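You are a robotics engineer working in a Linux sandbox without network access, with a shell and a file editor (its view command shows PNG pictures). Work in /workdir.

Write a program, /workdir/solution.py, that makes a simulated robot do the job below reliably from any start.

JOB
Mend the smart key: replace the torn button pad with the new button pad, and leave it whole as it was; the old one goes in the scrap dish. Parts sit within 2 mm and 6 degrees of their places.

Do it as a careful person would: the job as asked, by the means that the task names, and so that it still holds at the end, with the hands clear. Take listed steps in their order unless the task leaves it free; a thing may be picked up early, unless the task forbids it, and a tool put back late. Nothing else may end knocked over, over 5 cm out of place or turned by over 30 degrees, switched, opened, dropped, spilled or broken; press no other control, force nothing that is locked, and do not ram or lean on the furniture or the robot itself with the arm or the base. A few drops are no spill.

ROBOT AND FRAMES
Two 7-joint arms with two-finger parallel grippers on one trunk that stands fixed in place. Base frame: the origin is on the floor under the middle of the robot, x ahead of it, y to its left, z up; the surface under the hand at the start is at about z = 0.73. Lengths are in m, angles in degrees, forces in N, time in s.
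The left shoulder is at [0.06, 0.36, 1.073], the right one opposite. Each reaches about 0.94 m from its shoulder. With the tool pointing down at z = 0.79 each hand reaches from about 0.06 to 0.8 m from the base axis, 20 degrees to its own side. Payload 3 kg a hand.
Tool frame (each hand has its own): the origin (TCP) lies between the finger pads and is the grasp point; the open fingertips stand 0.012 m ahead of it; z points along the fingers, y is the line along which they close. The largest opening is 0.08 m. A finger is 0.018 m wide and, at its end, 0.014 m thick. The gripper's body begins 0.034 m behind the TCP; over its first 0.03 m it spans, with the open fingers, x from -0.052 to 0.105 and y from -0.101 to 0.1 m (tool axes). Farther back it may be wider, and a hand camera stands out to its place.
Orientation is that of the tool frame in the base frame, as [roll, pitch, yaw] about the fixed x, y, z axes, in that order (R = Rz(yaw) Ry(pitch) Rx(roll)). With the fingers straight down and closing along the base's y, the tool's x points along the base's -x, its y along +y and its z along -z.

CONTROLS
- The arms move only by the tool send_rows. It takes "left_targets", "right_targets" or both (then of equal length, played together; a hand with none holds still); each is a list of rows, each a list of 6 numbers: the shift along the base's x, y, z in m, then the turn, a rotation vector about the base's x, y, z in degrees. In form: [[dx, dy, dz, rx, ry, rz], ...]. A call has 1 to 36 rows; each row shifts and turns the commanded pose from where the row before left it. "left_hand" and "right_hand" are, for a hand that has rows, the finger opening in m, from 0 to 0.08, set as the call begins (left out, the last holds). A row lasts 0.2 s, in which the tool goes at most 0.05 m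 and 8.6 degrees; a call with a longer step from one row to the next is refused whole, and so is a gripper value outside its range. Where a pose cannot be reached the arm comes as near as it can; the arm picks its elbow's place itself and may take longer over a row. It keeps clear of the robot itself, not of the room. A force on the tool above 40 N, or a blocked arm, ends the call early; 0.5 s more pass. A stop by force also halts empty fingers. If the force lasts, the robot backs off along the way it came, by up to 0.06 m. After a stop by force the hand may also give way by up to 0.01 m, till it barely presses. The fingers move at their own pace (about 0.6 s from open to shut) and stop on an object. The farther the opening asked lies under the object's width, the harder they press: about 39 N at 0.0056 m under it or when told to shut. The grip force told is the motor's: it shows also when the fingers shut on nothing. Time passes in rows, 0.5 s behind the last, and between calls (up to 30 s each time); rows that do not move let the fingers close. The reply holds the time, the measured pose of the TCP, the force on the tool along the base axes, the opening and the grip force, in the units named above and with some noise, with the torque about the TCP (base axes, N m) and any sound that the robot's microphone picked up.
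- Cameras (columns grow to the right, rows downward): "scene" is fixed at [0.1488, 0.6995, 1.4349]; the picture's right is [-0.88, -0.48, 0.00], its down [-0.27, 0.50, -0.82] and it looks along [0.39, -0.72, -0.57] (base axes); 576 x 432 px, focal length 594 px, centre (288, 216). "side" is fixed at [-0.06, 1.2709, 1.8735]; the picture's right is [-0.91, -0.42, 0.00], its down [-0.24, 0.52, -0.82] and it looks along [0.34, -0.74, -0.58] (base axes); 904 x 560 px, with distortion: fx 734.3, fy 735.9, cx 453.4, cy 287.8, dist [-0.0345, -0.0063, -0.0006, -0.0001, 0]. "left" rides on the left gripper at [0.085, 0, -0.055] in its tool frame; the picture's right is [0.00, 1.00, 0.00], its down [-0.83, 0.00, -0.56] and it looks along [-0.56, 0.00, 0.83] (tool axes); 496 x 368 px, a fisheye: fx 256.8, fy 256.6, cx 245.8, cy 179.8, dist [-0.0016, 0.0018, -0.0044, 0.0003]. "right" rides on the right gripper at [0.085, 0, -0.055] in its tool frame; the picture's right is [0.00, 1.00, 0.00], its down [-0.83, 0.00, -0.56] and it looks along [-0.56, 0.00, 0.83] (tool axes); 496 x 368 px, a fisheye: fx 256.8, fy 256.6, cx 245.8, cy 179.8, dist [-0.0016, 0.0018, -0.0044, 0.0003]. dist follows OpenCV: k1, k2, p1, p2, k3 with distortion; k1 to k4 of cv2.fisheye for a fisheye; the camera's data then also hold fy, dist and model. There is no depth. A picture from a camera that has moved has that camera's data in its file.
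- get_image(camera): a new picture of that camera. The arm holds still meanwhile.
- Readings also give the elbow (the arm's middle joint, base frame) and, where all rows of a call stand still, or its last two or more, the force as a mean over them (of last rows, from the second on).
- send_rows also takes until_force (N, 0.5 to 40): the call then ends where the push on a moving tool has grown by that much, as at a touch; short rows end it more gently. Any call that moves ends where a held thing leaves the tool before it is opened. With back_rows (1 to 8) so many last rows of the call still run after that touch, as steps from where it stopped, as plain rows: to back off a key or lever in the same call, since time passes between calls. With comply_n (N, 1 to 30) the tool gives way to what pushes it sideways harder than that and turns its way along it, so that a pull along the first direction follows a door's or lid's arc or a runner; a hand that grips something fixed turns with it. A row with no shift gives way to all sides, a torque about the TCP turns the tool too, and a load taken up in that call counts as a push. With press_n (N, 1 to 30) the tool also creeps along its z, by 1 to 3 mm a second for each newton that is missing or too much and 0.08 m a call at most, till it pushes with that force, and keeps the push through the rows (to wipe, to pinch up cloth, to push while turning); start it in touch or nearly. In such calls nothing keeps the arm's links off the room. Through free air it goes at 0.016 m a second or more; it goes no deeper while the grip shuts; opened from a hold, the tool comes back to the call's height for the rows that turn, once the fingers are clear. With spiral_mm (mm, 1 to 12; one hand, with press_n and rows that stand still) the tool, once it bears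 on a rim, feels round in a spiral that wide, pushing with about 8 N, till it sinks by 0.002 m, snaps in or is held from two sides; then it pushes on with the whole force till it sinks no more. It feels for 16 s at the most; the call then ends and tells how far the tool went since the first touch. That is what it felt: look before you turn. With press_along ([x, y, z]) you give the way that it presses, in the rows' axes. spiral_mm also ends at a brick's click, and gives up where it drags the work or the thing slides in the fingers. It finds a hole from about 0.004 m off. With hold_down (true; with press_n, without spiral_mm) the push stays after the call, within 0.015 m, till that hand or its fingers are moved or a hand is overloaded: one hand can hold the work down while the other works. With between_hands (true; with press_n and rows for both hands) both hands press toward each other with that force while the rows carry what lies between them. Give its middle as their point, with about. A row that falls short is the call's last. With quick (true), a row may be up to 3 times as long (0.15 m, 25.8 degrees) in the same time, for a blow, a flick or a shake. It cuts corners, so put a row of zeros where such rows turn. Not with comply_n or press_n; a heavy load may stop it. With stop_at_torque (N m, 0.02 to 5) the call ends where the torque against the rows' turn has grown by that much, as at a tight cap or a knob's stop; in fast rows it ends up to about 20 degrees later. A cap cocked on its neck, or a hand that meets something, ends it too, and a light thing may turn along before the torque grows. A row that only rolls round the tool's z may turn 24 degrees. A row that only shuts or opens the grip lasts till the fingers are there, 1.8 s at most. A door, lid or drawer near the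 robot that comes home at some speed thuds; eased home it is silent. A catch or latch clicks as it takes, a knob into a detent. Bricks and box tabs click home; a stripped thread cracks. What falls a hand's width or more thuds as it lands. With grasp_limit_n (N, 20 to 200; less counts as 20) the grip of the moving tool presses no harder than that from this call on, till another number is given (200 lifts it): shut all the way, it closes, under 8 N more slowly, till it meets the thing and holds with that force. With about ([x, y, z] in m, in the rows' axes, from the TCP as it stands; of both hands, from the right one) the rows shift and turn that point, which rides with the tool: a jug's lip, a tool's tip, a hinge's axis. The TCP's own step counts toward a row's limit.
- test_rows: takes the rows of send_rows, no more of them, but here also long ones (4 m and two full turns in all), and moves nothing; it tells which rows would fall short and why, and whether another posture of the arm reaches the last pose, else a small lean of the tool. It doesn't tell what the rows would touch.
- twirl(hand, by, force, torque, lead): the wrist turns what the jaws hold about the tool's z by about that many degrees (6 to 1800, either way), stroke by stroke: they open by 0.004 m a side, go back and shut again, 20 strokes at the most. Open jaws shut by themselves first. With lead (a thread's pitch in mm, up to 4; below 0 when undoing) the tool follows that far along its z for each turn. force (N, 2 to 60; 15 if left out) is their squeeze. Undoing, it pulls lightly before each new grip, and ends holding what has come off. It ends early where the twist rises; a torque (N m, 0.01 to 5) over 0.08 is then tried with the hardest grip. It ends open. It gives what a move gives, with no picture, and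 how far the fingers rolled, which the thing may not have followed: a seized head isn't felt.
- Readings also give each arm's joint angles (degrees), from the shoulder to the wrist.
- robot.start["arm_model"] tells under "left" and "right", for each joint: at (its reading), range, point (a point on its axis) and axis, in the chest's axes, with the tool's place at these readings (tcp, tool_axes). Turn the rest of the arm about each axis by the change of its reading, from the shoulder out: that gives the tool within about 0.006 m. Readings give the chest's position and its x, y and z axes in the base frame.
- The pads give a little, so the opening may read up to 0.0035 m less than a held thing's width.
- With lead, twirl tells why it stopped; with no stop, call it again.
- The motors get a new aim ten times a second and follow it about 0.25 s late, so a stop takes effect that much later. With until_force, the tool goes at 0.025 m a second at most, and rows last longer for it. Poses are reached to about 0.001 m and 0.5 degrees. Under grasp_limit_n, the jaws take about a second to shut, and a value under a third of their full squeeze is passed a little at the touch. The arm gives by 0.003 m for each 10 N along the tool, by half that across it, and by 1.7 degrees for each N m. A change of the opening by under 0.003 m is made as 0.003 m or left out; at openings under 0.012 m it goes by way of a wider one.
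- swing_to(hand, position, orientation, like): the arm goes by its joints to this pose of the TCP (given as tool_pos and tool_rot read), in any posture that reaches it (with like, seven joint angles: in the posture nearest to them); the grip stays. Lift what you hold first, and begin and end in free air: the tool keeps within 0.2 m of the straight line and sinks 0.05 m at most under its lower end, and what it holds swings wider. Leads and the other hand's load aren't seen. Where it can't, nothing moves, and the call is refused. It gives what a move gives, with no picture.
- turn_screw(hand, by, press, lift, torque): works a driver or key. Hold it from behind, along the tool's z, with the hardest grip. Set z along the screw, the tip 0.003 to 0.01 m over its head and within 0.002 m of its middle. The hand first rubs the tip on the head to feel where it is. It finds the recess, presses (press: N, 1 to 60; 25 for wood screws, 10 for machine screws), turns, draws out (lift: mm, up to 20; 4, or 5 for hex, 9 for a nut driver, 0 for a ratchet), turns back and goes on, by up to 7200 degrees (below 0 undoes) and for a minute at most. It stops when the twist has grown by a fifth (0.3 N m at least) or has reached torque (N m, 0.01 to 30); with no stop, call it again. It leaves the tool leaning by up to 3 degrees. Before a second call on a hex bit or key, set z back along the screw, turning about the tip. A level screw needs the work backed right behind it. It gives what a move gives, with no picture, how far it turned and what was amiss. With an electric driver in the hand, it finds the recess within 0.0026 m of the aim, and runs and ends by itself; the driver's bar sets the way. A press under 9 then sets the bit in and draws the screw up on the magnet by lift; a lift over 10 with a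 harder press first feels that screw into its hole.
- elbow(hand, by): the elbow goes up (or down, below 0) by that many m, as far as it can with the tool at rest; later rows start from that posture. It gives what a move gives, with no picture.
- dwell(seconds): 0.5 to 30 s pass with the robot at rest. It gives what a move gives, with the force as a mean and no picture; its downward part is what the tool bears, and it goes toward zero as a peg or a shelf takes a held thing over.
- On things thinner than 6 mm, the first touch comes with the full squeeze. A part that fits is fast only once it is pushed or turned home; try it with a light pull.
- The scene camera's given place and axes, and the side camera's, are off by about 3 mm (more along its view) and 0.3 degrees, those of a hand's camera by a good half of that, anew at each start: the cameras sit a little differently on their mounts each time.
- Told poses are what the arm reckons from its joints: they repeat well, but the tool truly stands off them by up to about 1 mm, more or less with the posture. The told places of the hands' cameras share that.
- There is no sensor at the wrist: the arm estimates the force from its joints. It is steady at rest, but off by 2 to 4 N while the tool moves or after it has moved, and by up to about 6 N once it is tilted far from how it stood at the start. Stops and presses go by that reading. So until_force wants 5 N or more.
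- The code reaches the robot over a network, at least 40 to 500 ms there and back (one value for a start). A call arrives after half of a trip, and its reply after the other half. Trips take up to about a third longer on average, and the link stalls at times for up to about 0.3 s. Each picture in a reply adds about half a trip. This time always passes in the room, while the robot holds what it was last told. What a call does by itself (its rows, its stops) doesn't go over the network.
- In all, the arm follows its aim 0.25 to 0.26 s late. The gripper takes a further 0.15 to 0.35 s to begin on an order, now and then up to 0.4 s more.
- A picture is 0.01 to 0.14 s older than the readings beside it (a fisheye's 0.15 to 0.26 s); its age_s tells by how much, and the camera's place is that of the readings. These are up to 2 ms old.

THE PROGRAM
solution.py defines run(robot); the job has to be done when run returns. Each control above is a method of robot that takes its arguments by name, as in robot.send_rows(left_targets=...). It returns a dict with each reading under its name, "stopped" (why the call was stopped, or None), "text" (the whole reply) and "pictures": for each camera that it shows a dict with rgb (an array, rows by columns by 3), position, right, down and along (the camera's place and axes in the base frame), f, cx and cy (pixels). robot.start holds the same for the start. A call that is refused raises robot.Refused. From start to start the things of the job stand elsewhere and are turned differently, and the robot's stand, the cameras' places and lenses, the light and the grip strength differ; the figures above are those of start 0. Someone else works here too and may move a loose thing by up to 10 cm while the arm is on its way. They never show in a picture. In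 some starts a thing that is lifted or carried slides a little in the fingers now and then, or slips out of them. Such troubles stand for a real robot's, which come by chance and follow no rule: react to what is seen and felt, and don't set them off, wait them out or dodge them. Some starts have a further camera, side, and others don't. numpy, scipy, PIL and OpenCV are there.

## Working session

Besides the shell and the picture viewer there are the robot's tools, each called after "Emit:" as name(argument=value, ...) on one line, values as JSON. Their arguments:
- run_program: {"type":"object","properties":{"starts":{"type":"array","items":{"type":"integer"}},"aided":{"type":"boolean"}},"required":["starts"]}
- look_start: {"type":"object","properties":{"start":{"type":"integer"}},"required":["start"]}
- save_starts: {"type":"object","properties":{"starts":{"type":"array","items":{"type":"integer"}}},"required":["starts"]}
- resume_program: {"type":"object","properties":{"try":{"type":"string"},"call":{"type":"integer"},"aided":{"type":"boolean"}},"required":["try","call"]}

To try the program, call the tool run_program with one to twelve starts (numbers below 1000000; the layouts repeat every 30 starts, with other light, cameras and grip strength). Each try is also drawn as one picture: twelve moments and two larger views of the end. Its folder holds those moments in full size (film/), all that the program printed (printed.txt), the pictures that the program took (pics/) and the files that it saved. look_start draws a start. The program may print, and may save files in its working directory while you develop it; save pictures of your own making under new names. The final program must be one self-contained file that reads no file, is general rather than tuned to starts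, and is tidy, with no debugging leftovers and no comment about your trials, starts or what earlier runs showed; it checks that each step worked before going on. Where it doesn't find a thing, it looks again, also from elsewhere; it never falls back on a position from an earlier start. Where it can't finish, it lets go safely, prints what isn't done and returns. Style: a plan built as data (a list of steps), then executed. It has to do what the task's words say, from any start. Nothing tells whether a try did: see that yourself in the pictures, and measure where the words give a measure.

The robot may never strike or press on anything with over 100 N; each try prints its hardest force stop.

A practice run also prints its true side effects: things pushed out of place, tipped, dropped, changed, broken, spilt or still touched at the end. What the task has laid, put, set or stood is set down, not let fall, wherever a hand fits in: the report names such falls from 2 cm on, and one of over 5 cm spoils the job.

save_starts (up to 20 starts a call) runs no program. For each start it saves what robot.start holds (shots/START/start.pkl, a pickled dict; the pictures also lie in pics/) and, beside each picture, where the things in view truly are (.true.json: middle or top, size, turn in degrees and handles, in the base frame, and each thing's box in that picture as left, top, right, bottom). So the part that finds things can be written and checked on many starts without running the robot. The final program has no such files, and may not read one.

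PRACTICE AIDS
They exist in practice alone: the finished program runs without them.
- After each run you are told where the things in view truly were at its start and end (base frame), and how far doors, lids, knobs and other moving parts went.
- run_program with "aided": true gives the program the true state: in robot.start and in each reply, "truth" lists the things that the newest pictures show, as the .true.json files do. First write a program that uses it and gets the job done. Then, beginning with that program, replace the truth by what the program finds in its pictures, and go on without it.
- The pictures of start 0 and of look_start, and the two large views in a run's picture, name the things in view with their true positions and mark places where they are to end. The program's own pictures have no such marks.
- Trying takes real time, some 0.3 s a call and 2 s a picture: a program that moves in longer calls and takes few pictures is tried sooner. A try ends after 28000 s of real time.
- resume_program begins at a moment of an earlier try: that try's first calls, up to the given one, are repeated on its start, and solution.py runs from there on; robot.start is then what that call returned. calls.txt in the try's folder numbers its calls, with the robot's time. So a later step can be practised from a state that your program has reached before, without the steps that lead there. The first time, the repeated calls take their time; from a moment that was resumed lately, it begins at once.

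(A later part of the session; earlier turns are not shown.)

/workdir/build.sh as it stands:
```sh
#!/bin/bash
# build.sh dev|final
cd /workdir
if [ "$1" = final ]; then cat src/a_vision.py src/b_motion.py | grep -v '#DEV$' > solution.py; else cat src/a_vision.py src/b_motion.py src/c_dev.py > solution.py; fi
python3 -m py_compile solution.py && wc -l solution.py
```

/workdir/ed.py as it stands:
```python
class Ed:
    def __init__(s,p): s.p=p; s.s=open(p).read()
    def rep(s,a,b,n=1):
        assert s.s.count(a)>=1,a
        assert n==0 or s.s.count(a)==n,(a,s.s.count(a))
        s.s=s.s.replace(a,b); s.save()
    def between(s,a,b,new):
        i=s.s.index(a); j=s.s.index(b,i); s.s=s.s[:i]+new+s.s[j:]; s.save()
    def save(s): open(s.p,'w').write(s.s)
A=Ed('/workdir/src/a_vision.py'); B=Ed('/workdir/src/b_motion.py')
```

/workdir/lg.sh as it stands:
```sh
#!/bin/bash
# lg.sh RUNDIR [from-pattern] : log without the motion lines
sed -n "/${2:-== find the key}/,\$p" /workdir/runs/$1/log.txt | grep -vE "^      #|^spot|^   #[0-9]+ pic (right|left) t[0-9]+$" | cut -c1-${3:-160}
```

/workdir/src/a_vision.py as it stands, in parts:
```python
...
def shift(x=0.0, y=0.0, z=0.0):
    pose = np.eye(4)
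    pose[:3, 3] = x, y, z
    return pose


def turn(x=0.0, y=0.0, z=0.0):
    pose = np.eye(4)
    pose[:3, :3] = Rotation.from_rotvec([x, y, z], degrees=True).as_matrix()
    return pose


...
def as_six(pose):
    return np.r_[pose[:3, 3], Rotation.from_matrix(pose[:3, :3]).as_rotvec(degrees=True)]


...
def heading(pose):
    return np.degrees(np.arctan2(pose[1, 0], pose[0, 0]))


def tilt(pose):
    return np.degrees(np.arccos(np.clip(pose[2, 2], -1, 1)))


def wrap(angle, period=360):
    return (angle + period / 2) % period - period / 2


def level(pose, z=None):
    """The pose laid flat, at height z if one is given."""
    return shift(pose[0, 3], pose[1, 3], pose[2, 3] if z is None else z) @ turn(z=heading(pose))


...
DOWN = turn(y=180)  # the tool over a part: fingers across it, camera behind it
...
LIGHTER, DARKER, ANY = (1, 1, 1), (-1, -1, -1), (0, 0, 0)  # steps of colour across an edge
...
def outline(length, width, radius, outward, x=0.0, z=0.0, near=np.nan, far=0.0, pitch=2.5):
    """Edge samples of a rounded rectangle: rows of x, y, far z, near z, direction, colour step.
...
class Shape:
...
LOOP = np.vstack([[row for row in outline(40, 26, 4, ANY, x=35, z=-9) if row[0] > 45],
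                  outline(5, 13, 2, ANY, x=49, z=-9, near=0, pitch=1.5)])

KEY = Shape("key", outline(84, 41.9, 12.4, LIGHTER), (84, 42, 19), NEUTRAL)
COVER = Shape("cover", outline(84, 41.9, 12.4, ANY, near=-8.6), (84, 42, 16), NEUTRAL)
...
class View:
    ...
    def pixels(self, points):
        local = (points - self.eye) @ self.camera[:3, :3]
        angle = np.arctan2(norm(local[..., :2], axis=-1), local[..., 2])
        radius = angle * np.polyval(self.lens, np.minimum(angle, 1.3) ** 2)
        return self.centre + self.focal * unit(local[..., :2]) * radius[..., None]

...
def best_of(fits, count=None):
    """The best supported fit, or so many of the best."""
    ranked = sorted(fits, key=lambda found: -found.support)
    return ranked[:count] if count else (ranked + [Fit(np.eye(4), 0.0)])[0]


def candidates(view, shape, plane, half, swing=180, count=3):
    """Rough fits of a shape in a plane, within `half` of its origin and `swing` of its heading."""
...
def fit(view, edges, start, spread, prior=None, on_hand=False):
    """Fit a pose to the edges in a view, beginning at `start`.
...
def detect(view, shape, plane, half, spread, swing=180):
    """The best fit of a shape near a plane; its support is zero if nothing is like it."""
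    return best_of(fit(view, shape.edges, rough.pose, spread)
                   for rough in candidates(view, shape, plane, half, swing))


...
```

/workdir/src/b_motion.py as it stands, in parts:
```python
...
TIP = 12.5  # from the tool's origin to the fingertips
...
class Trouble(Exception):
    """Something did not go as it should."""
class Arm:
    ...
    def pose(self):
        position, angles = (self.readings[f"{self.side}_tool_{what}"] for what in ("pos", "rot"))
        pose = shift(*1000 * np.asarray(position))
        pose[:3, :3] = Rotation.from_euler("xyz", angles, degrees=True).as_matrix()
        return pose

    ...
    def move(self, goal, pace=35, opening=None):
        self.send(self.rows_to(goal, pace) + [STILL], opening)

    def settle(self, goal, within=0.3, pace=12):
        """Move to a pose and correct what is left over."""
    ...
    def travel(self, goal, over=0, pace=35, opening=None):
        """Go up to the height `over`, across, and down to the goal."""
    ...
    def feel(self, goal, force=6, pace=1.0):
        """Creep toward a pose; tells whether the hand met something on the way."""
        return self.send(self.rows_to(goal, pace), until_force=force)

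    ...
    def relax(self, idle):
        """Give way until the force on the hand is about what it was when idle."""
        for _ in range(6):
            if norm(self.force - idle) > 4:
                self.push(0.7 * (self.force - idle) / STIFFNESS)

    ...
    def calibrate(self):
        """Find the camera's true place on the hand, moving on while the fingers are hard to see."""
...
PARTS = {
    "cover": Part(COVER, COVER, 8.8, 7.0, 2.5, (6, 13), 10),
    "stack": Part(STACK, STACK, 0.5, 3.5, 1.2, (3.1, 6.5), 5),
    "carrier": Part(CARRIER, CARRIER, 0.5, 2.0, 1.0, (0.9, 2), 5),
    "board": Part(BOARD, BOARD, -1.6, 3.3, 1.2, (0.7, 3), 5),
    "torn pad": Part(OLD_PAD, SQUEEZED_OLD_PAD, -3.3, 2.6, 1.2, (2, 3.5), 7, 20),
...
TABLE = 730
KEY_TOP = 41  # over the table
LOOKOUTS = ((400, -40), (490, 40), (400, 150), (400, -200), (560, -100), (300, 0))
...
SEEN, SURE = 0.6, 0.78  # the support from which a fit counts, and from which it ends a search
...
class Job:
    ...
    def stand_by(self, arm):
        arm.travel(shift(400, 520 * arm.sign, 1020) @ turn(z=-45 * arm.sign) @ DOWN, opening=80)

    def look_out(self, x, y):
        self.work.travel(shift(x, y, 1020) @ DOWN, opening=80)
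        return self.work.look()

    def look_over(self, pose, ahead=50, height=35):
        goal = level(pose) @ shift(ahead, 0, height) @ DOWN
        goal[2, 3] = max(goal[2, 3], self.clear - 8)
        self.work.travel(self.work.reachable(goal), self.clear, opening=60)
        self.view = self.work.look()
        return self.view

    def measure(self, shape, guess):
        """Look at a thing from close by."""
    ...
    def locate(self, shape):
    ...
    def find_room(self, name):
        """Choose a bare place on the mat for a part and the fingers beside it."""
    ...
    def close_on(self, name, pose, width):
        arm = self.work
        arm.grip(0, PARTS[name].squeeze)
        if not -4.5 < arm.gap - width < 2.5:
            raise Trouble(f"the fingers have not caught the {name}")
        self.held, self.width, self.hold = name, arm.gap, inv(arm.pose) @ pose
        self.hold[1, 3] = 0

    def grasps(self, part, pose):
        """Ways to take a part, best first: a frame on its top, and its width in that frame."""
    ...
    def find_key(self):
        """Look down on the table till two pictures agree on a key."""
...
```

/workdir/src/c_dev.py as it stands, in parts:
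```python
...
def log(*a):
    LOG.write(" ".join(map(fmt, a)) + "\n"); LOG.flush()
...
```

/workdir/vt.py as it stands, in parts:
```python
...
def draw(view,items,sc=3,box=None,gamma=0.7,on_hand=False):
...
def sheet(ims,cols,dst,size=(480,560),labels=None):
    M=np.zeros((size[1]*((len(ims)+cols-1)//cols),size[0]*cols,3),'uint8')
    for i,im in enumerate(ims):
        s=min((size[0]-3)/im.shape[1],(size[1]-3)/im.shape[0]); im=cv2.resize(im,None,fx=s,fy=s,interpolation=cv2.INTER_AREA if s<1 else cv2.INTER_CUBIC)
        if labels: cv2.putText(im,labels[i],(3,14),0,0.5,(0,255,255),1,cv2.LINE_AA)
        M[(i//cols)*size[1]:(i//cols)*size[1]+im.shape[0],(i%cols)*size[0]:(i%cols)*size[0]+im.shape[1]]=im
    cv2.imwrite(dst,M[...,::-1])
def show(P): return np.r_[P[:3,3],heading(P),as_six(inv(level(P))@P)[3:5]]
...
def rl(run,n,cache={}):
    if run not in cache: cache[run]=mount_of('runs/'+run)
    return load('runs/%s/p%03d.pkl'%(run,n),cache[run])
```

```bash
cd /workdir && ./lg.sh 026_start13 | head -50; cat > /tmp/a.py <<'E'
exec(open('/workdir/vt.py').read())
import glob
ns=sorted(int(f[-7:-4]) for f in glob.glob('runs/026_start13/p[0-9]*.pkl'))[:6]
ims=[]
for n in ns:
    v=rl('026_start13',n)
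    ims.append(cv2.resize((255*(v.rgb/255)**0.7).astype('uint8'),None,fx=2,fy=2,interpolation=cv2.INTER_CUBIC))
sheet(ims,3,'v/a.png',size=(660,490),labels=list(map(str,ns)))
E
python3 /tmp/a.py
```

```text
== find the key
   #1 pic right t0 new pad[540, -96, 747, -54, 0] cover[615, -60, 763, -90, 0] shell[615, -53, 757, -90, 0] pad rest[540, -96, 738, -54, 0] scrap dish[713, -58,
mount right [-1.98, 0.94, 0.1] 0.99
key [621.7, -59.3, 771.1, -91.6, 0.0, 0.0]@0.48 [615.2, -59.4, 771.0, -93.1, -0.0, 0.0]@0.48
key [620.9, -46.5, 771.1, -92.4, 0.0, 0.0]@0.30 [618.1, -46.4, 771.2, -94.6, 0.0, 0.0]@0.08
key [571.4, -42.8, 770.9, -90.1, -0.0, 0.0]@0.57 [571.2, -46.8, 770.9, -90.2, -0.0, -0.0]@0.44
key [655.1, 14.7, 771.0, -0.5, 0.0, -0.0]@0.12 [656.9, 10.5, 771.0, -0.1, 0.0, 0.0]@0.19
key [571.2, -62.2, 771.0, -88.5, -0.0, 0.0]@0.56 [570.8, -56.5, 770.9, -89.5, 0.0, 0.0]@0.50
== find the key's loop
loop [571.9, -54.2, 772.1, 88.1, 0.3, -0.4]@0.39 [0.05 0.22]
loop [575.0, -52.0, 768.8, 90.1, -0.1, -0.2]@0.52 [0.05 0.11]
loop [571.2, -53.5, 771.2, 90.4, 0.0, -0.0]@0.33 [0.06 0.20]
!! the key's loop cannot be made out
loop [571.6, -54.2, 771.3, 92.4, 0.4, 0.4]@0.36 [0.10 0.13]
loop [572.9, -48.8, 771.9, 89.8, -0.0, -0.1]@0.48 [0.07 0.26]
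loop [572.9, -45.5, 769.2, 91.9, 0.2, 0.1]@0.32 [0.02 0.08]
!! the key's loop cannot be made out
loop [572.6, -53.4, 770.5, 88.1, 0.2, -0.1]@0.41 [0.11 0.15]
loop [572.3, -49.5, 771.7, 90.2, 0.1, -0.4]@0.51 [0.06 0.20]
loop [572.6, -46.3, 769.6, 91.5, 0.2, -0.1]@0.31 [0.02 0.11]
!! the key's loop cannot be made out
loop [575.0, -58.2, 767.9, 90.0, 0.2, -0.0]@0.45 [0.26 0.13]
loop [573.1, -49.9, 771.0, 89.6, 0.1, 0.3]@0.50 [0.07 0.26]
loop [572.1, -50.8, 769.5, 90.1, 0.2, -0.2]@0.33 [0.07 0.14]
!! the key's loop cannot be made out
loop [574.4, -57.7, 768.4, 90.3, 0.5, -0.4]@0.46 [0.08 0.09]
loop [576.2, -51.8, 767.4, 90.1, -0.1, 0.0]@0.52 [0.12 0.30]
mount left [-1.85, -1.58, 2.49] 0.98
== find the new pad and the scrap dish
wide new pad [541.3, -95.9, 746.4, -54.2, 0.0, 0.0]@0.96
wide scrap dish [715.3, -57.2, 747.0, -72.5, -0.0, -0.2]@0.84
== pull the cover off
close key [574.0, -46.4, 764.9, -91.0, 0.1, 0.4]@0.24
search key [616.0, -60.5, 770.7, -91.3, 0.4, 2.3]@0.47 [[614.2, -60.5, 770.4, -89.9, 0.0, 0.0]@0.79 [623.3, -64.0, 758.4, -89.9, 0.0, 0.0]@0.60]
search key [616.4, -61.0, 770.9, -91.2, 0.1, 3.5]@0.46 [[613.6, -60.5, 770.4, -89.9, 0.0, 0.0]@0.77 [588.7, -64.2, 770.4, 88.2, 0.0, 0.0]@0.55]
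search key [614.6, -59.7, 769.9, -90.0, -0.1, 0.3]@0.99 [[614.9, -59.7, 770.4, -89.9, 0.0, 0.0]@0.94 [617.9, -67.9, 758.4, -89.9, 0.0, 0.0]@0.78]
close key [615.2, -59.8, 769.9, -90.0, -0.4, -0.1]@0.98
!! the fingers have not caught the loop
close key [615.2, -59.7, 769.8, -90.1, -0.5, -0.4]@0.99
!! the fingers have not caught the loop
close key [614.9, -59.5, 769.8, -90.1, -0.3, -0.3]@0.99
!! the fingers have not caught the loop
close key [615.2, -59.7, 770.2, -90.1, -0.5, -0.3]@0.99
!! the fingers have not caught the loop
close key [615.3, -59.8, 770.0, -90.1, -0.3, -0.2]@0.99
!! the fingers have not caught the loop
close key [615.1, -59.6, 770.1, -90.1, -0.5, -0.5]@0.98
!! the fingers have not caught the loop
   #232 pic scene t420
```

View /workdir/v/a.png

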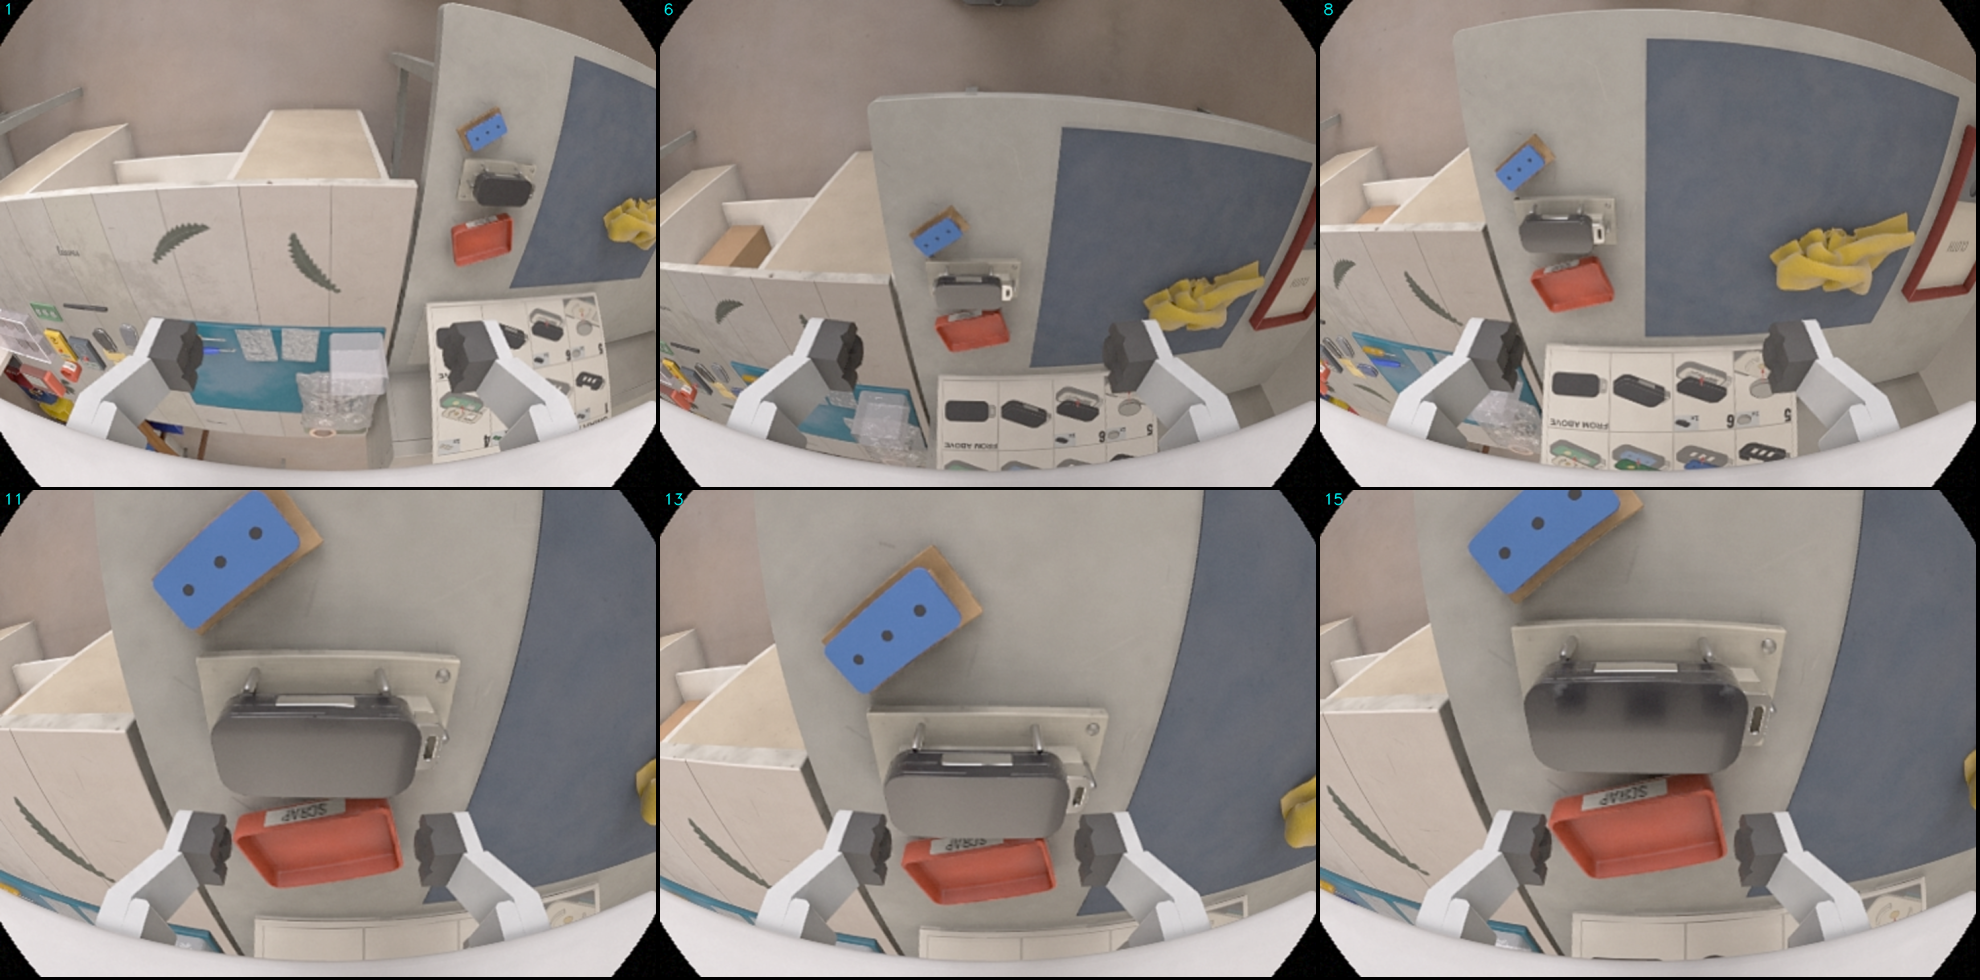

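```bash
cd /workdir && grep -nE "pic right" runs/026_start13/log.txt | sed -n 18,26p | cut -c1-40; cat > /tmp/a.py <<'E'
exec(open('/workdir/vt.py').read())
import glob
ns=sorted(int(f[-7:-4]) for f in glob.glob('runs/026_start13/p[0-9]*.pkl'))
print(ns[:30])
P=shift(615,-59.7,770.2)@turn(z=90)
ims=[];lab=[]
for n in (6,8,11,15):
    v=rl('026_start13',n)
    r=fit(v,KEY.edges,P,(5,5,0.5,0.3,0.3,5)); print(n,show(r.pose),r.support, [fit(v, LOOP, e, np.full(6, 0.3)).support for e in (P,P@turn(z=180))])
    p=v.pixels(P[:3,3]).astype(int); w=int(75*257/norm(v.eye-P[:3,3]))
    ims.append(draw(v,[(KEY.edges,P),(LOOP,P)],sc=8,box=(p[0]-w,p[1]-int(.7*w),p[0]+w,p[1]+int(.7*w))))
sheet(ims,2,'v/a.png',size=(700,490))
E
python3 /tmp/a.py; grep -h "^loop" runs/0{17,18,20,25}*/log.txt runs/026_start1[124]/log.txt | cut -c45-; grep -h "^close key" runs/0{17,18,20,25}*/log.txt runs/026_start1[124]/log.txt | sed 's/.*@//' | tr '\n' ' '
```

```text
[1, 6, 8, 11, 13, 15, 18, 20, 22, 25, 27, 29, 32, 34, 36, 39, 41, 42, 46, 49, 52, 54, 56, 59, 86, 89, 115, 118, 145, 148]
6 [624.13 -59.51 770.28  90.54  -0.01  -0.  ] 0.53635436 [np.float32(0.9926968), np.float32(0.25834927)]
8 [614.25 -59.63 770.2   89.89   0.     0.01] 0.47287083 [np.float32(0.915547), np.float32(0.28594348)]
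11 [617.17 -59.54 770.47  87.72  -0.01  -0.05] 0.5425368 [np.float32(0.52410686), np.float32(0.16893981)]
15 [615.49 -59.36 770.54  89.58  -0.02   0.01] 0.54782116 [np.float32(0.35670936), np.float32(0.055070154)]
.73 [0.47 0.06]
.98 [0.67 0.06]
.99 [0.53 0.05]
@0.70 [0.60 0.09]
.99 [0.58 0.07]
@0.94 [0.30 0.22]
0.72 [0.47 0.24]
.95 [0.38 0.03]
0.80 [0.44 0.05]
.98 [0.48 0.09]
.75 [0.49 0.06]
]@0.95 [0.40 0.02]
.97 [0.42 0.05]
.98 [0.50 0.16]
@0.95 [0.37 0.05]
.99 [0.49 0.08]
@0.95 [0.36 0.03]
.99 [0.51 0.09]
@0.98 [0.44 0.20]
0.99 [0.57 0.12]
0.91 0.93 0.93 0.94 0.95 0.93 0.92 0.94 0.91 0.94 0.92 0.93 0.94 0.93 0.93 0.90 0.92 0.92 0.90 0.94 0.92 0.97 0.93 0.93 
```

View /workdir/v/a.png

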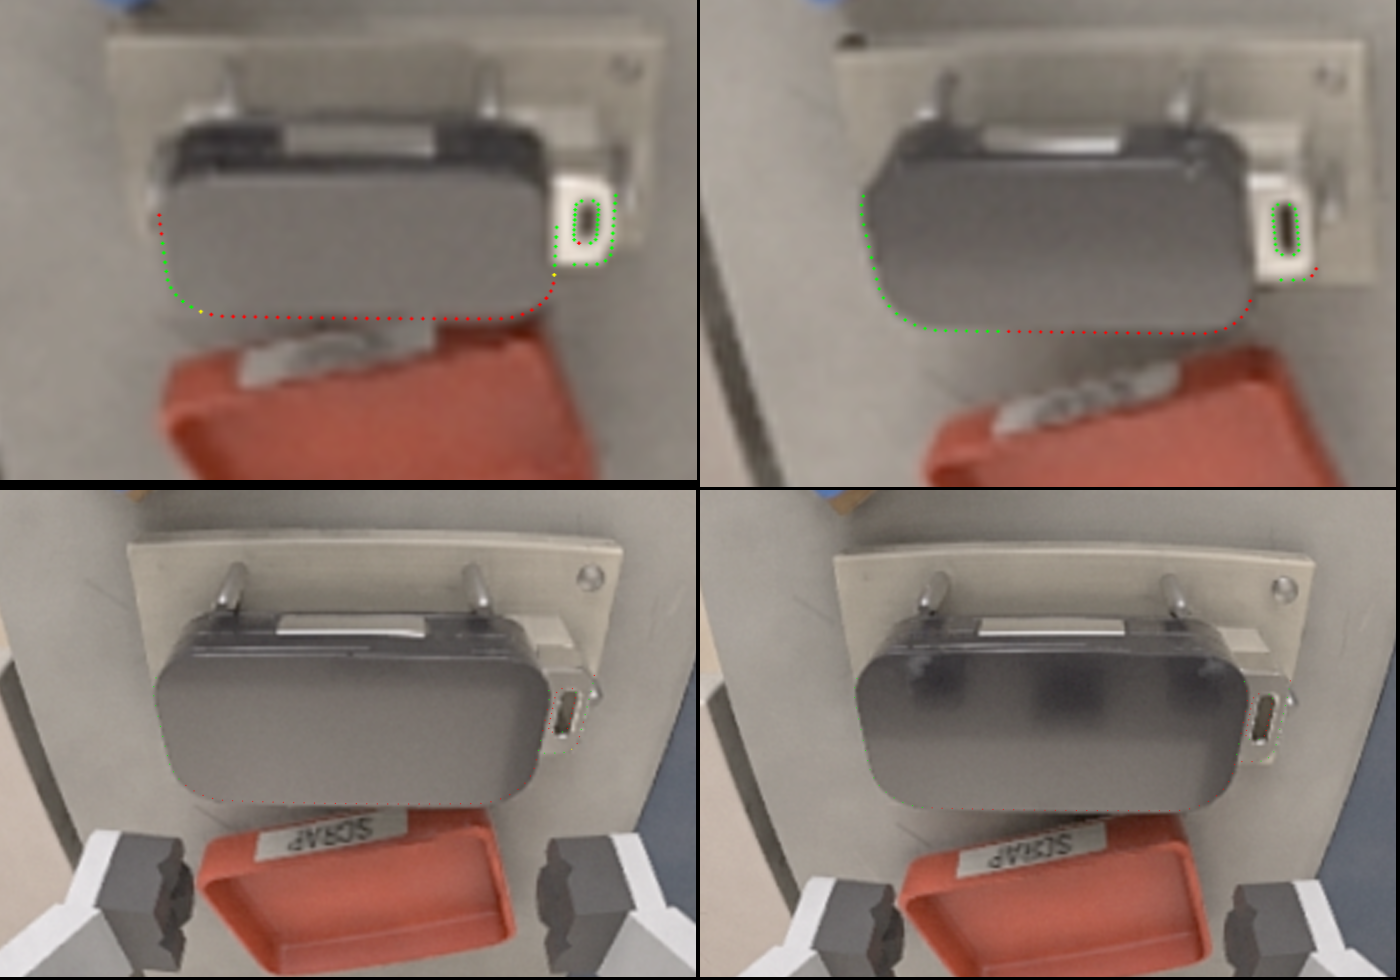

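```bash
cd /workdir && python3 - <<'E'
exec(open('/workdir/ed.py').read())
A.rep('KEY = Shape("key", outline(84, 41.9, 12.4, LIGHTER)','KEY = Shape("key", outline(84, 41.9, 12.4, ANY)')
E
cat > /tmp/a.py <<'E'
exec(open('/workdir/vt.py').read())
import glob
from multiprocessing import Pool
def one(d):
    n=None; pics=[]; P=None
    for l in open(d+'/log.txt'):
        m=re.match(r'   #(\d+) pic right',l)
        if m: n=int(m.group(1)); pics.append(n)
        if l.startswith("== find the key's loop"): ov=pics[-2:]
        m=re.match(r'close key (\[.*?\])@(\S+)',l)
        if m and float(m.group(2))>0.8:
            p=eval(m.group(1)); P=shift(*p[:3])@turn(z=p[3]%180); break
    if P is None: return d
    V=[rl(d[5:],k) for k in ov]; c=rl(d[5:],n)
    out=[d[5:]]
    r=detect(c,KEY,P@shift(3,-3,0),(12,12),(5,5,3,2,2,5),15); out+=['close',as_six(inv(P)@r.pose).round(1),'%.2f'%r.support]
    out+=['loop',[['%.2f'%fit(v,LOOP,e,np.full(6,0.3)).support for e in (P,P@turn(z=180))] for v in V+[c]]]
    s=[]
    for rough in candidates(V[0],KEY,shift(500,0,771),(220,250),count=6):
        a=fit(V[0],KEY.edges,rough.pose,(5,5,0.5,0.3,0.3,5)); b=detect(V[1],KEY,level(a.pose),(5,5),(2,2,0.5,0.3,0.3,3),0)
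        s.append('%s%.2f/%.2f/%.0f'%('*' if norm((b.pose-P)[:2,3])<3 else '',a.support,b.support,norm((a.pose-b.pose)[:2,3])))
    return ' '.join(map(str,out)).replace("'","")+'\n      '+' '.join(s)
ds=[d for d in sorted(glob.glob('runs/01[78]_*')+glob.glob('runs/02[056]*')) if glob.glob(d+'/log.txt')]
seen=set(); ds=[d for d in ds[::-1] if not (d.split('_')[1] in seen or seen.add(d.split('_')[1]))]
for r in Pool(4).map(one,ds): print(r)
E
nproc; time python3 /tmp/a.py
```

```text
2
026_start14 close [ 0.  -0.  -0.   0.1 -0.2 -0. ] 0.98 loop [[0.79, 0.39], [0.65, 0.31], [0.40, 0.00]]
      *0.99/0.99/1 *0.99/0.99/1 *0.99/0.99/1 0.55/0.30/7 *0.99/0.99/1 *0.54/0.99/11
026_start13 close [ 0.4 -0.   0.9  0.  -0.1 -0.3] 0.91 loop [[0.99, 0.24], [0.92, 0.31], [0.52, 0.12]]
      *0.63/0.91/4 *0.50/0.89/11 0.73/0.69/6 0.59/0.33/4 0.62/0.42/3 *0.75/0.91/1
026_start12 close [ 0.   0.   0.   0.3 -0.2  0.1] 0.95 loop [[0.61, 0.15], [0.50, 0.25], [0.51, 0.00]]
      *0.91/0.95/1 *0.88/0.95/1 *0.90/0.95/1 *0.91/0.95/1 *0.57/0.93/7 0.60/0.31/5
026_start11 close [-0.  -0.   0.  -0.1 -0.  -0. ] 0.97 loop [[0.93, 0.29], [0.71, 0.12], [0.61, 0.00]]
      *0.90/0.98/1 *0.57/0.98/6 0.48/0.47/9 *0.38/0.98/8 0.66/0.38/4 0.23/0.00/390
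025_start9 close [-0.  -0.  -0.1  0.  -0.   0. ] 0.95 loop [[0.37, 0.27], [0.65, 0.06], [0.52, 0.00]]
      *0.80/0.97/2 *0.80/0.97/2 0.64/0.35/5 0.43/0.00/413 0.45/0.00/423 *0.40/0.69/6
025_start0 close [-0.  -0.   0.  -0.1 -0.1 -0. ] 0.98 loop [[0.43, 0.33], [0.71, 0.25], [0.47, 0.00]]
      *0.99/0.91/1 *0.99/0.91/1 0.67/0.67/11 0.63/0.60/10 *0.59/0.91/9 0.71/0.28/6
020_start7 close [ 0.  -0.  -0.  -0.1 -0.1  0. ] 0.97 loop [[0.45, 0.13], [0.51, 0.17], [0.35, 0.00]]
      *0.99/0.97/1 *0.99/0.97/1 *0.96/0.97/1 0.49/0.44/4 *0.99/0.97/1 0.49/0.41/6
020_start5 close [ 0.  -0.   0.  -0.2 -0.1 -0. ] 0.95 loop [[0.36, 0.36], [0.41, 0.22], [0.55, 0.00]]
      *0.97/0.96/1 *0.71/0.96/7 0.62/0.00/445 0.56/0.22/6 *0.71/0.96/7 *0.97/0.96/1
018_start8 close [ 0.   0.   0.  -0.  -0.2 -0. ] 0.98 loop [[0.71, 0.44], [0.53, 0.42], [0.41, 0.00]]
      *0.83/0.96/0 *0.78/0.96/0 *0.63/0.96/4 0.50/0.00/388 0.71/0.68/10 0.35/0.00/398
018_start6 close [ 0.  0.  0. -0. -0. -0.] 0.97 loop [[0.69, 0.31], [0.83, 0.34], [0.50, 0.00]]
      *0.87/0.91/2 *0.64/0.91/10 *0.87/0.91/2 0.58/0.22/6 *0.88/0.91/2 0.58/0.17/5
018_start4 close [ 0.  -0.  -0.  -0.1 -0.1 -0. ] 0.91 loop [[0.48, 0.30], [0.40, 0.08], [0.48, 0.00]]
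      *0.86/0.94/2 *0.45/0.94/6 0.60/0.59/7 *0.51/0.90/13 *0.83/0.92/2 *0.84/0.92/2
018_start3 close [ 0.  0. -0.  0. -0. -0.] 0.96 loop [[0.41, 0.46], [0.67, 0.34], [0.44, 0.00]]
      *0.98/0.99/1 *0.98/0.99/0 *0.98/0.99/1 0.57/0.64/2 *0.96/0.99/0 0.56/0.64/6
018_start10 close [-0.   0.  -0.   0.1 -0.3 -0. ] 0.98 loop [[0.52, 0.30], [0.77, 0.27], [0.37, 0.00]]
      *0.89/0.97/1 *0.86/0.97/1 0.45/0.62/2 0.36/0.31/4 *0.50/0.97/7 0.45/0.63/4
017_start2 close [ 0.  -0.   0.  -0.1  0.2 -0. ] 0.96 loop [[0.80, 0.21], [0.75, 0.12], [0.55, 0.00]]
      *0.68/0.91/4 0.68/0.56/5 *0.70/0.93/1 0.61/0.11/6 0.44/0.47/7 *0.67/0.91/4
017_start1 close [-0.   0.  -0.1 -0.3  0.1  0. ] 0.95 loop [[0.50, 0.30], [0.51, 0.10], [0.37, 0.00]]
      *0.57/0.97/4 *0.81/0.97/1 0.59/0.15/5 0.54/0.56/8 *0.50/0.32/6 0.59/0.17/5
real	0m7.775s
user	0m15.012s
sys	0m0.311s
```

```bash
cd /workdir && python3 - <<'E'
exec(open('/workdir/ed.py').read())
B.between('    def find_key','''        if self.places["key"][1, 0] * self.aide''','''    def find_key(self):
        """Look down on the table till two pictures agree on a key, then make sure from close by."""
        self.work.calibrate()
        self.stand_by(self.aide)
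        self.overview = [self.look_out(*LOOKOUTS[0])]
        for x, y in LOOKOUTS[1:]:
            view = self.look_out(x, y)
            found = best_of(detect(view, KEY, rough.pose, (8, 8), (3, 3, 0.5, 0.3, 0.3, 3), 4)
                            for other in self.overview
                            for rough in candidates(other, KEY, shift(500, 0, TABLE + KEY_TOP), (220, 250), count=6))
            self.overview.append(view)
            log("key", found)  #DEV
            if found.support > SURE:
                self.places["key"] = level(found.pose) @ turn(z=180 * (found.pose[1, 0] * self.work.sign > 0))
                found = self.measure(KEY, self.places["key"])
                if found.support > SURE:
                    self.places["key"] = level(found.pose)
                    return
        raise Trouble("the key is nowhere to be seen")

    def find_loop(self):
        """See which end of the key has the loop; the hand on that side will hold it."""
        key, lead = self.places["key"], 0
        from_side = (self.look_over(key @ turn(z=90 * self.work.sign), ahead, 50) for ahead in (40, 10, 55))
        for view in chain(self.overview, from_side):
            seen = fit(view, KEY.edges, key, (1, 1, 0.5, 0.2, 0.2, 1)).pose
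            front, back = (fit(view, LOOP, seen @ turn(z=z), np.full(6, 0.3)).support for z in (0, 180))
            lead += front - back
            log("loop", front, back)  #DEV
            if abs(lead) > 0.5:
                break
        else:
            raise Trouble("the key's loop cannot be made out")
        self.places["key"] = key @ turn(z=180 * (lead < 0))
''')
E
sed -n '/INJECT/,$p' runs/026_start11/log.txt | cut -c1-170 | grep -vE "^      #.*g (60|59|79|80)|^spot" | head -64
```

```text
!! INJECT cover out 1 15 [554.3, 1.8, 800.4, -89.9, 176.1, 0.0]
      #45 r n3 [522.8, 33.2, 800.0] F [1.70 0.70 1.00] g 49.6/0  
      #46 r n5 [522.5, 33.4, 799.7] F [1.60 0.80 1.20] g 0.0/22  
!! injected
      #47 r n5 [522.5, 33.5, 799.7] F [1.70 0.60 1.20] g 4.1/0  
      #48 r n8 [522.5, 33.5, 1020.1] F [0.90 0.70 -1.60] g 4.1/0  
   #50 pic right t78 circuit board[565, -11, 761, -90, 0] cell carrier[564, -11, 763, -90, 0] large coin cell[564, -25, 765, -90, 0] cover[495, 18, 750, -94, 164]
   #53 pic right t84 cover[464, 39, 741, -47, 174]
close cover [510.6, 22.6, 743.0, 90.0, -0.2, -0.3]@0.47
leaning [508.0, 17.5, 752.0, 95.8, -22.9, -44.9]@0.53
   #56 pic right t98
search cover [463.7, 40.3, 739.3, -47.5, 2.2, -2.0]@0.81 [[463.4, 40.9, 745.6, -47.2, 0.0, 0.0]@0.73 [555.2, -8.5, 769.6, -90.0, 0.0, 0.0]@0.72]
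   #59 pic right t105 torn pad[565, -10, 755, -90, 0]
close cover [463.0, 38.9, 739.0, -49.9, 1.0, 0.5]@0.60
leaning [461.6, 40.3, 736.4, -46.1, -1.5, -14.4]@0.69
      #61 r n3 [460.9, 40.2, 794.7] F [-1.00 2.10 1.40] g 54.5/0  
      #62 r n9 [463.0, 39.7, 750.1] F [0.40 1.70 -0.40] g 54.5/0  
      #63 r n2 [462.2, 40.7, 751.2] F [0.50 1.70 -0.50] g 54.5/0  
      #64 r n2 [461.5, 40.2, 751.2] F [1.00 1.30 -0.20] g 54.5/0  
      #65 r n2 [460.8, 41.0, 751.2] F [0.40 1.90 -0.10] g 54.5/0  
      #66 r n2 [461.3, 40.1, 750.0] F [-0.30 1.80 0.70] g 54.5/0  
      #67 r n2 [461.3, 40.0, 751.3] F [-0.50 2.20 0.00] g 54.5/0  
      #68 r n18 [462.4, 41.1, 742.3] F [-0.10 2.70 -1.00] g 54.5/0 TOUCH 
bite cover 6.63 6.54 [0.8, 0.77]
      #69 r n8 [461.9, 40.6, 742.2] F [0.00 2.00 -0.50] g 42.0/28  
      #70 r n14 [461.6, 40.1, 804.5] F [-0.90 0.00 -0.20] g 42.0/28  
      #71 r n21 [428.2, 107.7, 804.3] F [1.40 0.10 -0.70] g 22.0/0 stopped in row 13 (right hand): the held thing left the tool; the commanded pose is now the measured on
!! stopped in row 13 (right hand): the held thing left the tool; the commanded pose is now the measured one
      #72 r n5 [428.3, 107.8, 804.6] F [1.00 0.00 -0.40] g 27.3/0  
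      #73 r n8 [427.6, 107.7, 1019.6] F [0.50 0.20 -0.60] g 27.3/0  
   #75 pic right t144 cover[431, 92, 740, 28, 180]
   #78 pic right t148
close cover [427.5, 92.9, 740.8, 27.8, -0.3, -0.3]@0.63
leaning [434.4, 92.9, 729.8, 27.8, 17.2, -0.2]@0.70
   #82 pic right t162
close cover [434.3, 92.4, 729.0, 27.0, 16.9, -0.9]@0.73
leaning [433.1, 93.7, 729.4, 28.2, 2.8, -4.6]@0.67
      #84 r n3 [434.5, 92.4, 794.1] F [0.80 0.90 0.90] g 55.1/0  
      #85 r n11 [434.5, 92.2, 744.0] F [-0.20 0.10 2.40] g 54.8/0  
      #86 r n2 [434.5, 92.2, 744.0] F [-0.20 -0.10 3.60] g 54.8/0  
      #87 r n24 [434.4, 92.2, 743.9] F [-0.50 0.50 2.30] g 55.1/0 TOUCH 
bite cover -2.43 12.09 [0.14, -0.18]
      #88 r n3 [433.9, 92.9, 794.0] F [1.40 0.40 -0.90] g 55.1/0  
      #89 r n2 [457.4, 103.6, 794.2] F [0.30 1.50 1.20] g 55.1/0  
      #90 r n11 [456.1, 104.0, 744.4] F [-0.60 0.70 1.10] g 55.1/0  
      #91 r n2 [456.3, 103.8, 744.3] F [-2.20 2.30 2.40] g 55.4/1  
      #92 r n24 [456.6, 103.0, 744.2] F [-0.40 1.20 0.00] g 55.1/0 TOUCH 
bite cover -2.32 12.09 [-0.1, -0.82]
      #93 r n3 [456.8, 104.0, 794.2] F [0.90 1.00 -0.60] g 55.1/0  
      #94 r n3 [411.7, 80.3, 794.2] F [0.80 1.60 0.80] g 55.1/0  
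      #95 r n11 [412.6, 81.7, 744.2] F [1.10 1.90 3.90] g 54.8/0  
      #96 r n2 [412.2, 81.3, 744.3] F [2.50 2.30 6.20] g 55.1/0  
      #97 r n2 [412.2, 81.3, 744.3] F [2.40 2.70 7.40] g 55.1/0  
      #98 r n2 [412.4, 81.5, 744.1] F [2.20 1.30 8.60] g 54.8/0  
      #99 r n2 [412.2, 81.4, 744.3] F [2.60 2.30 9.00] g 55.1/0  
      #100 r n2 [412.2, 81.4, 744.3] F [2.40 2.20 10.70] g 55.1/0  
      #101 r n25 [411.9, 81.4, 744.2] F [-2.10 0.10 2.30] g 55.1/0 TOUCH 
bite cover -3.13 12.09 [0.09, 0.47]
!! the fingers do not get down beside the cover
   #106 pic right t206
   #109 pic right t210
close cover [431.3, 92.3, 733.4, 25.8, 16.4, 0.3]@0.66
leaning [427.8, 91.5, 730.6, 27.5, 1.7, -18.4]@0.64
      #111 r n3 [431.5, 92.3, 794.7] F [-0.80 1.20 0.20] g 55.1/0  
```

```bash
cd /workdir && sed -n '/== put the torn/,$p' runs/026_start14/log.txt | cut -c1-190 | grep -vE "^      #.*g (60|59|79|80)|^spot" | head -34; echo; sed -n '/INJECT stack/,/== put the/p' runs/026_start14/log.txt | grep -vE "^      #|^spot" | cut -c1-200; echo;  sed -n '/INJECT torn/,$p' runs/026_start12/log.txt | cut -c1-190 | grep -vE "^      #.*g (60|59|79|80)|^spot" | head -44
```

```text
== put the torn pad in the scrap dish
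   #140 pic right t247 torn pad[461, -60, 758, -90, 8]
close scrap dish [575.4, -87.0, 750.1, 93.1, -0.2, 0.1]@0.87
   #143 pic right t252
close torn pad [462.3, -60.4, 760.6, 89.8, 3.5, -0.3]@0.92
in dish [32.6, 111.5, 10.9, -3.2, 3.7, -0.4]
   #146 pic right t259
   #149 pic right t265
close torn pad [462.1, -60.2, 760.6, 89.8, 6.3, -0.2]@1.00
      #150 r n3 [463.0, -59.8, 796.0] F [-0.10 0.70 -1.10] g 37.5/0  
      #151 r n5 [461.2, -59.7, 774.5] F [0.20 -1.30 0.70] g 37.5/0  
      #152 r n2 [462.3, -59.6, 774.6] F [0.40 -1.40 -0.10] g 37.5/0  
      #153 r n9 [462.5, -59.5, 772.0] F [0.10 -1.20 1.30] g 37.5/1 TOUCH 
bite torn pad 1.12 3.54 [0.41, 0.06]
      #154 r n2 [462.2, -59.7, 794.8] F [-0.20 -0.40 -0.70] g 37.5/0  
      #155 r n14 [462.5, -60.2, 794.6] F [-0.40 -1.80 1.20] g 65.6/0  
      #156 r n4 [463.0, -59.3, 777.6] F [-1.10 -1.40 6.50] g 65.6/0  
      #157 r n2 [463.0, -59.3, 777.5] F [0.20 -0.10 12.70] g 65.6/0  
      #158 r n2 [463.0, -59.3, 777.5] F [0.90 -0.20 17.40] g 65.6/0  
      #159 r n2 [463.0, -59.3, 777.6] F [2.90 0.70 18.50] g 65.6/0  
      #160 r n2 [463.0, -59.3, 777.6] F [3.50 2.80 22.90] g 65.6/0  
      #161 r n2 [463.0, -59.3, 777.5] F [2.30 1.80 27.80] g 65.6/0  
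!! the right hand does not get where it should
      #162 r n5 [462.9, -59.4, 777.7] F [-0.50 -0.80 2.30] g 70.5/0  
      #163 r n3 [458.5, -63.7, 782.3] F [0.10 -0.20 0.80] g 70.5/0  
      #164 r n3 [458.6, -63.8, 820.7] F [-0.70 -3.30 1.10] g 70.5/0  
   #166 pic right t290 shell[459, -54, 760, -89, 8]
close scrap dish [574.7, -86.4, 751.5, 93.2, 0.5, 0.1]@0.93
   #169 pic right t295
close torn pad [460.3, -60.8, 761.2, 91.3, 7.4, -0.3]@1.00
in dish [32.1, 112.9, 8.7, -1.9, 6.9, -0.4]
   #172 pic right t301
   #175 pic right t308
close torn pad [460.2, -60.6, 761.2, 91.4, 7.8, -0.2]@1.00

!! INJECT stack out 1 12 [458.9, -47.4, 781.9, -90.6, -179.9, -0.0]
!! injected
   #103 pic right t182 circuit board[453, -40, 765, -91, 0] cell carrier[454, -40, 766, -91, 0] large coin cell[453, -54, 769, -91, 0] torn pad[465, -60, 755, -90, 0]
close carrier [451.0, -1.1, 734.5, 89.7, 0.3, -0.0]@0.26
   #106 pic right t187
search carrier [454.2, -40.2, 765.7, 89.1, -0.1, -0.1]@0.94 [[458.4, -41.7, 756.8, 88.3, 0.0, 0.0]@0.73 [463.7, -40.0, 744.8, 88.2, 0.0, 0.0]@0.62]
   #109 pic right t198
close carrier [453.8, -39.6, 765.6, 89.0, -0.2, -0.1]@0.96
under 0.48 0.04 1
   #112 pic right t204
   #115 pic right t210
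close carrier [453.9, -39.7, 765.5, 89.0, -0.3, -0.1]@0.97
bite stack 5.11 3.10 [0.69, -0.01]
set down stack [390.2, 90.3, 736.8, 89.9, -0.0, 0.0] [389.3, 90.3, 735.7, 90.1, 0.0, 0.0]
   #133 pic right t238 circuit board[389, 90, 735, -90, 0] cell carrier[389, 90, 736, -90, 0] large coin cell[390, 76, 739, -90, 0] shell[462, -54, 759, -90, 8]
close carrier [389.9, 90.1, 735.7, 90.4, 0.1, 0.0]@1.00
   #137 pic right t242
close carrier [389.7, 90.0, 735.6, 90.3, -0.1, 0.1]@1.00
under 0.56 0.07 0
== put the torn pad in the scrap dish

!! INJECT torn pad out 6 10 [591.9, -64.8, 782.6, -126.4, -179.7, -0.0]
      #171 r n3 [630.0, -66.9, 782.7] F [-0.70 -1.10 0.80] g 34.4/0  
      #172 r n5 [629.8, -66.9, 783.0] F [-0.70 -1.00 0.50] g 0.0/18  
!! injected
      #173 r n5 [629.8, -66.9, 783.0] F [-0.80 -1.10 0.50] g 4.0/0  
      #174 r n2 [629.5, -67.0, 792.8] F [-0.10 -1.10 0.10] g 4.0/0  
      #175 r n2 [629.9, -67.8, 819.8] F [-0.70 -1.00 0.80] g 4.0/0  
   #177 pic right t406 torn pad[610, -64, 750, -132, 32]
close scrap dish [641.9, -68.4, 749.5, 117.6, 0.1, -0.1]@0.83
   #180 pic right t410
close torn pad [613.4, -63.3, 735.2, 50.7, -0.2, 0.3]@0.30
leaning [611.8, -63.7, 751.8, 47.8, 10.0, 30.2]@0.98
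   #184 pic right t420
close torn pad [612.1, -64.1, 751.9, 47.9, 10.1, 30.5]@0.95
in dish [17.6, 24.5, 2.4, -69.8, 9.9, 30.5]
   #187 pic right t426
   #190 pic right t432
close torn pad [611.6, -64.0, 752.0, 48.0, 10.1, 30.4]@0.96
      #192 r n3 [611.1, -64.2, 793.7] F [-0.40 -1.30 0.60] g 37.6/0  
      #193 r n6 [611.7, -64.0, 767.2] F [0.20 -2.30 0.50] g 37.6/0  
      #194 r n2 [611.7, -63.8, 766.1] F [-0.10 -2.30 0.50] g 37.6/0  
      #195 r n2 [611.8, -63.7, 766.3] F [0.00 -2.30 0.70] g 37.6/0  
      #196 r n10 [612.4, -63.7, 761.5] F [-0.20 -1.70 0.70] g 37.6/0 TOUCH 
bite torn pad 3.01 4.17 [0.79, 0.35]
      #197 r n2 [612.1, -64.2, 793.4] F [0.40 -0.70 0.30] g 37.6/0  
      #198 r n15 [612.0, -64.0, 793.2] F [0.60 -1.40 0.70] g 65.7/0  
      #199 r n6 [611.7, -64.0, 766.9] F [0.60 -1.60 1.30] g 65.7/0  
      #200 r n2 [611.6, -63.9, 766.2] F [0.50 -1.30 0.90] g 65.7/0  
      #201 r n22 [611.0, -63.8, 745.3] F [0.20 -1.90 1.00] g 65.7/0  
bite torn pad 19.21 16.22 [-0.61, 0.25]
      #202 r n8 [613.7, -63.3, 752.5] F [-0.10 -2.40 16.80] g 20.2/17  
!! the fingers have not caught the torn pad
      #203 r n5 [614.6, -63.4, 754.7] F [-0.90 -2.10 7.00] g 25.0/0  
      #204 r n5 [611.2, -64.8, 782.7] F [0.60 -1.20 0.30] g 25.0/0  
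      #205 r n3 [611.1, -64.0, 820.2] F [0.90 -2.10 0.70] g 25.0/0  
   #207 pic right t474 torn pad[617, -62, 762, 42, 90] scrap dish[646, -51, 740, -48, 0]
close scrap dish [646.4, -52.5, 749.7, 132.3, 0.2, 0.2]@0.93
   #209 pic right t476
close scrap dish [646.2, -52.7, 749.2, 132.4, 0.1, 0.3]@0.92
   #212 pic right t480
close torn pad [622.0, -62.9, 745.2, 50.7, 9.9, 28.5]@0.34
leaning [626.9, -48.5, 723.7, 65.5, 15.8, 51.2]@0.35
   #215 pic right t491
search torn pad [0.0, 0.0, 0.0, 0.0, 0.0, 0.0]@0.00 []
```

```bash
cd /workdir && python3 - <<'E'
exec(open('/workdir/ed.py').read())
B.between('''        self.move(goal, pace)
        for _ in range(4):''','''    def rise''','''        idle = self.force
        self.move(goal, pace)
        for _ in range(4):
            miss = goal[:3, 3] - self.pose[:3, 3]
            if norm(miss * (1, 1, 0.5)) < within and norm(as_six(goal @ inv(self.pose))[3:]) < 0.45:
                return
            if norm(self.force - idle) > 10:
                self.relax(idle)
                break
            self.move(shift(*-0.25 * miss) @ goal)
        if norm(goal[:3, 3] - self.pose[:3, 3]) > 2:
            raise Trouble(f"the {self.side} hand does not get where it should")

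''')
B.between('''        yield pose @ shift(to_shell[0]''','''    def fetch''','''        for x in (to_shell[0] if 2 < norm(to_shell) < 15 else 0, 0.3 * length, -0.3 * length):
            yield pose @ shift(x), width
        if length < 70:
            yield pose @ turn(z=90 * np.sign(wrap(45 - heading(pose)))), length

    def pick(self, name):
        part, arm = PARTS[name], self.work
        self.find_room(name)
        pose = self.locate(part.shape)
        stray = tilt(pose) > 5
        for grasp, width in self.grasps(part, pose):
            on_top = level(grasp) @ shift(z=TIP) @ DOWN
            drop = abs(grasp[2, 1]) * width / 2 if stray else 0
            least, most = np.add(part.bite, (drop, drop + 2 * stray))
            if grasp[2, 3] - least > self.shell[2, 3] - 1:
                most = np.clip(grasp[2, 3] - self.shell[2, 3], least + 0.6, most)
            arm.travel(shift(z=self.clear - on_top[2, 3]) @ on_top, self.clear, opening=width + part.slack + 3 * stray)
            if not arm.feel(shift(z=3) @ on_top, force=8, pace=5) and arm.pose[2, 3] < on_top[2, 3] + 4.5:
                arm.settle(shift(z=3) @ on_top, within=0.5)
                arm.feel(shift(z=-most) @ on_top)
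            log("bite", name, on_top[2, 3] - arm.pose[2, 3], least, arm.pose[:2, 3] - on_top[:2, 3])  #DEV
            if on_top[2, 3] - arm.pose[2, 3] > least:
                self.close_on(name, pose, width)
                return
        raise Trouble(f"the fingers do not get down beside the {name}")

''')
E
./build.sh dev
```

```text
1081 solution.py
```

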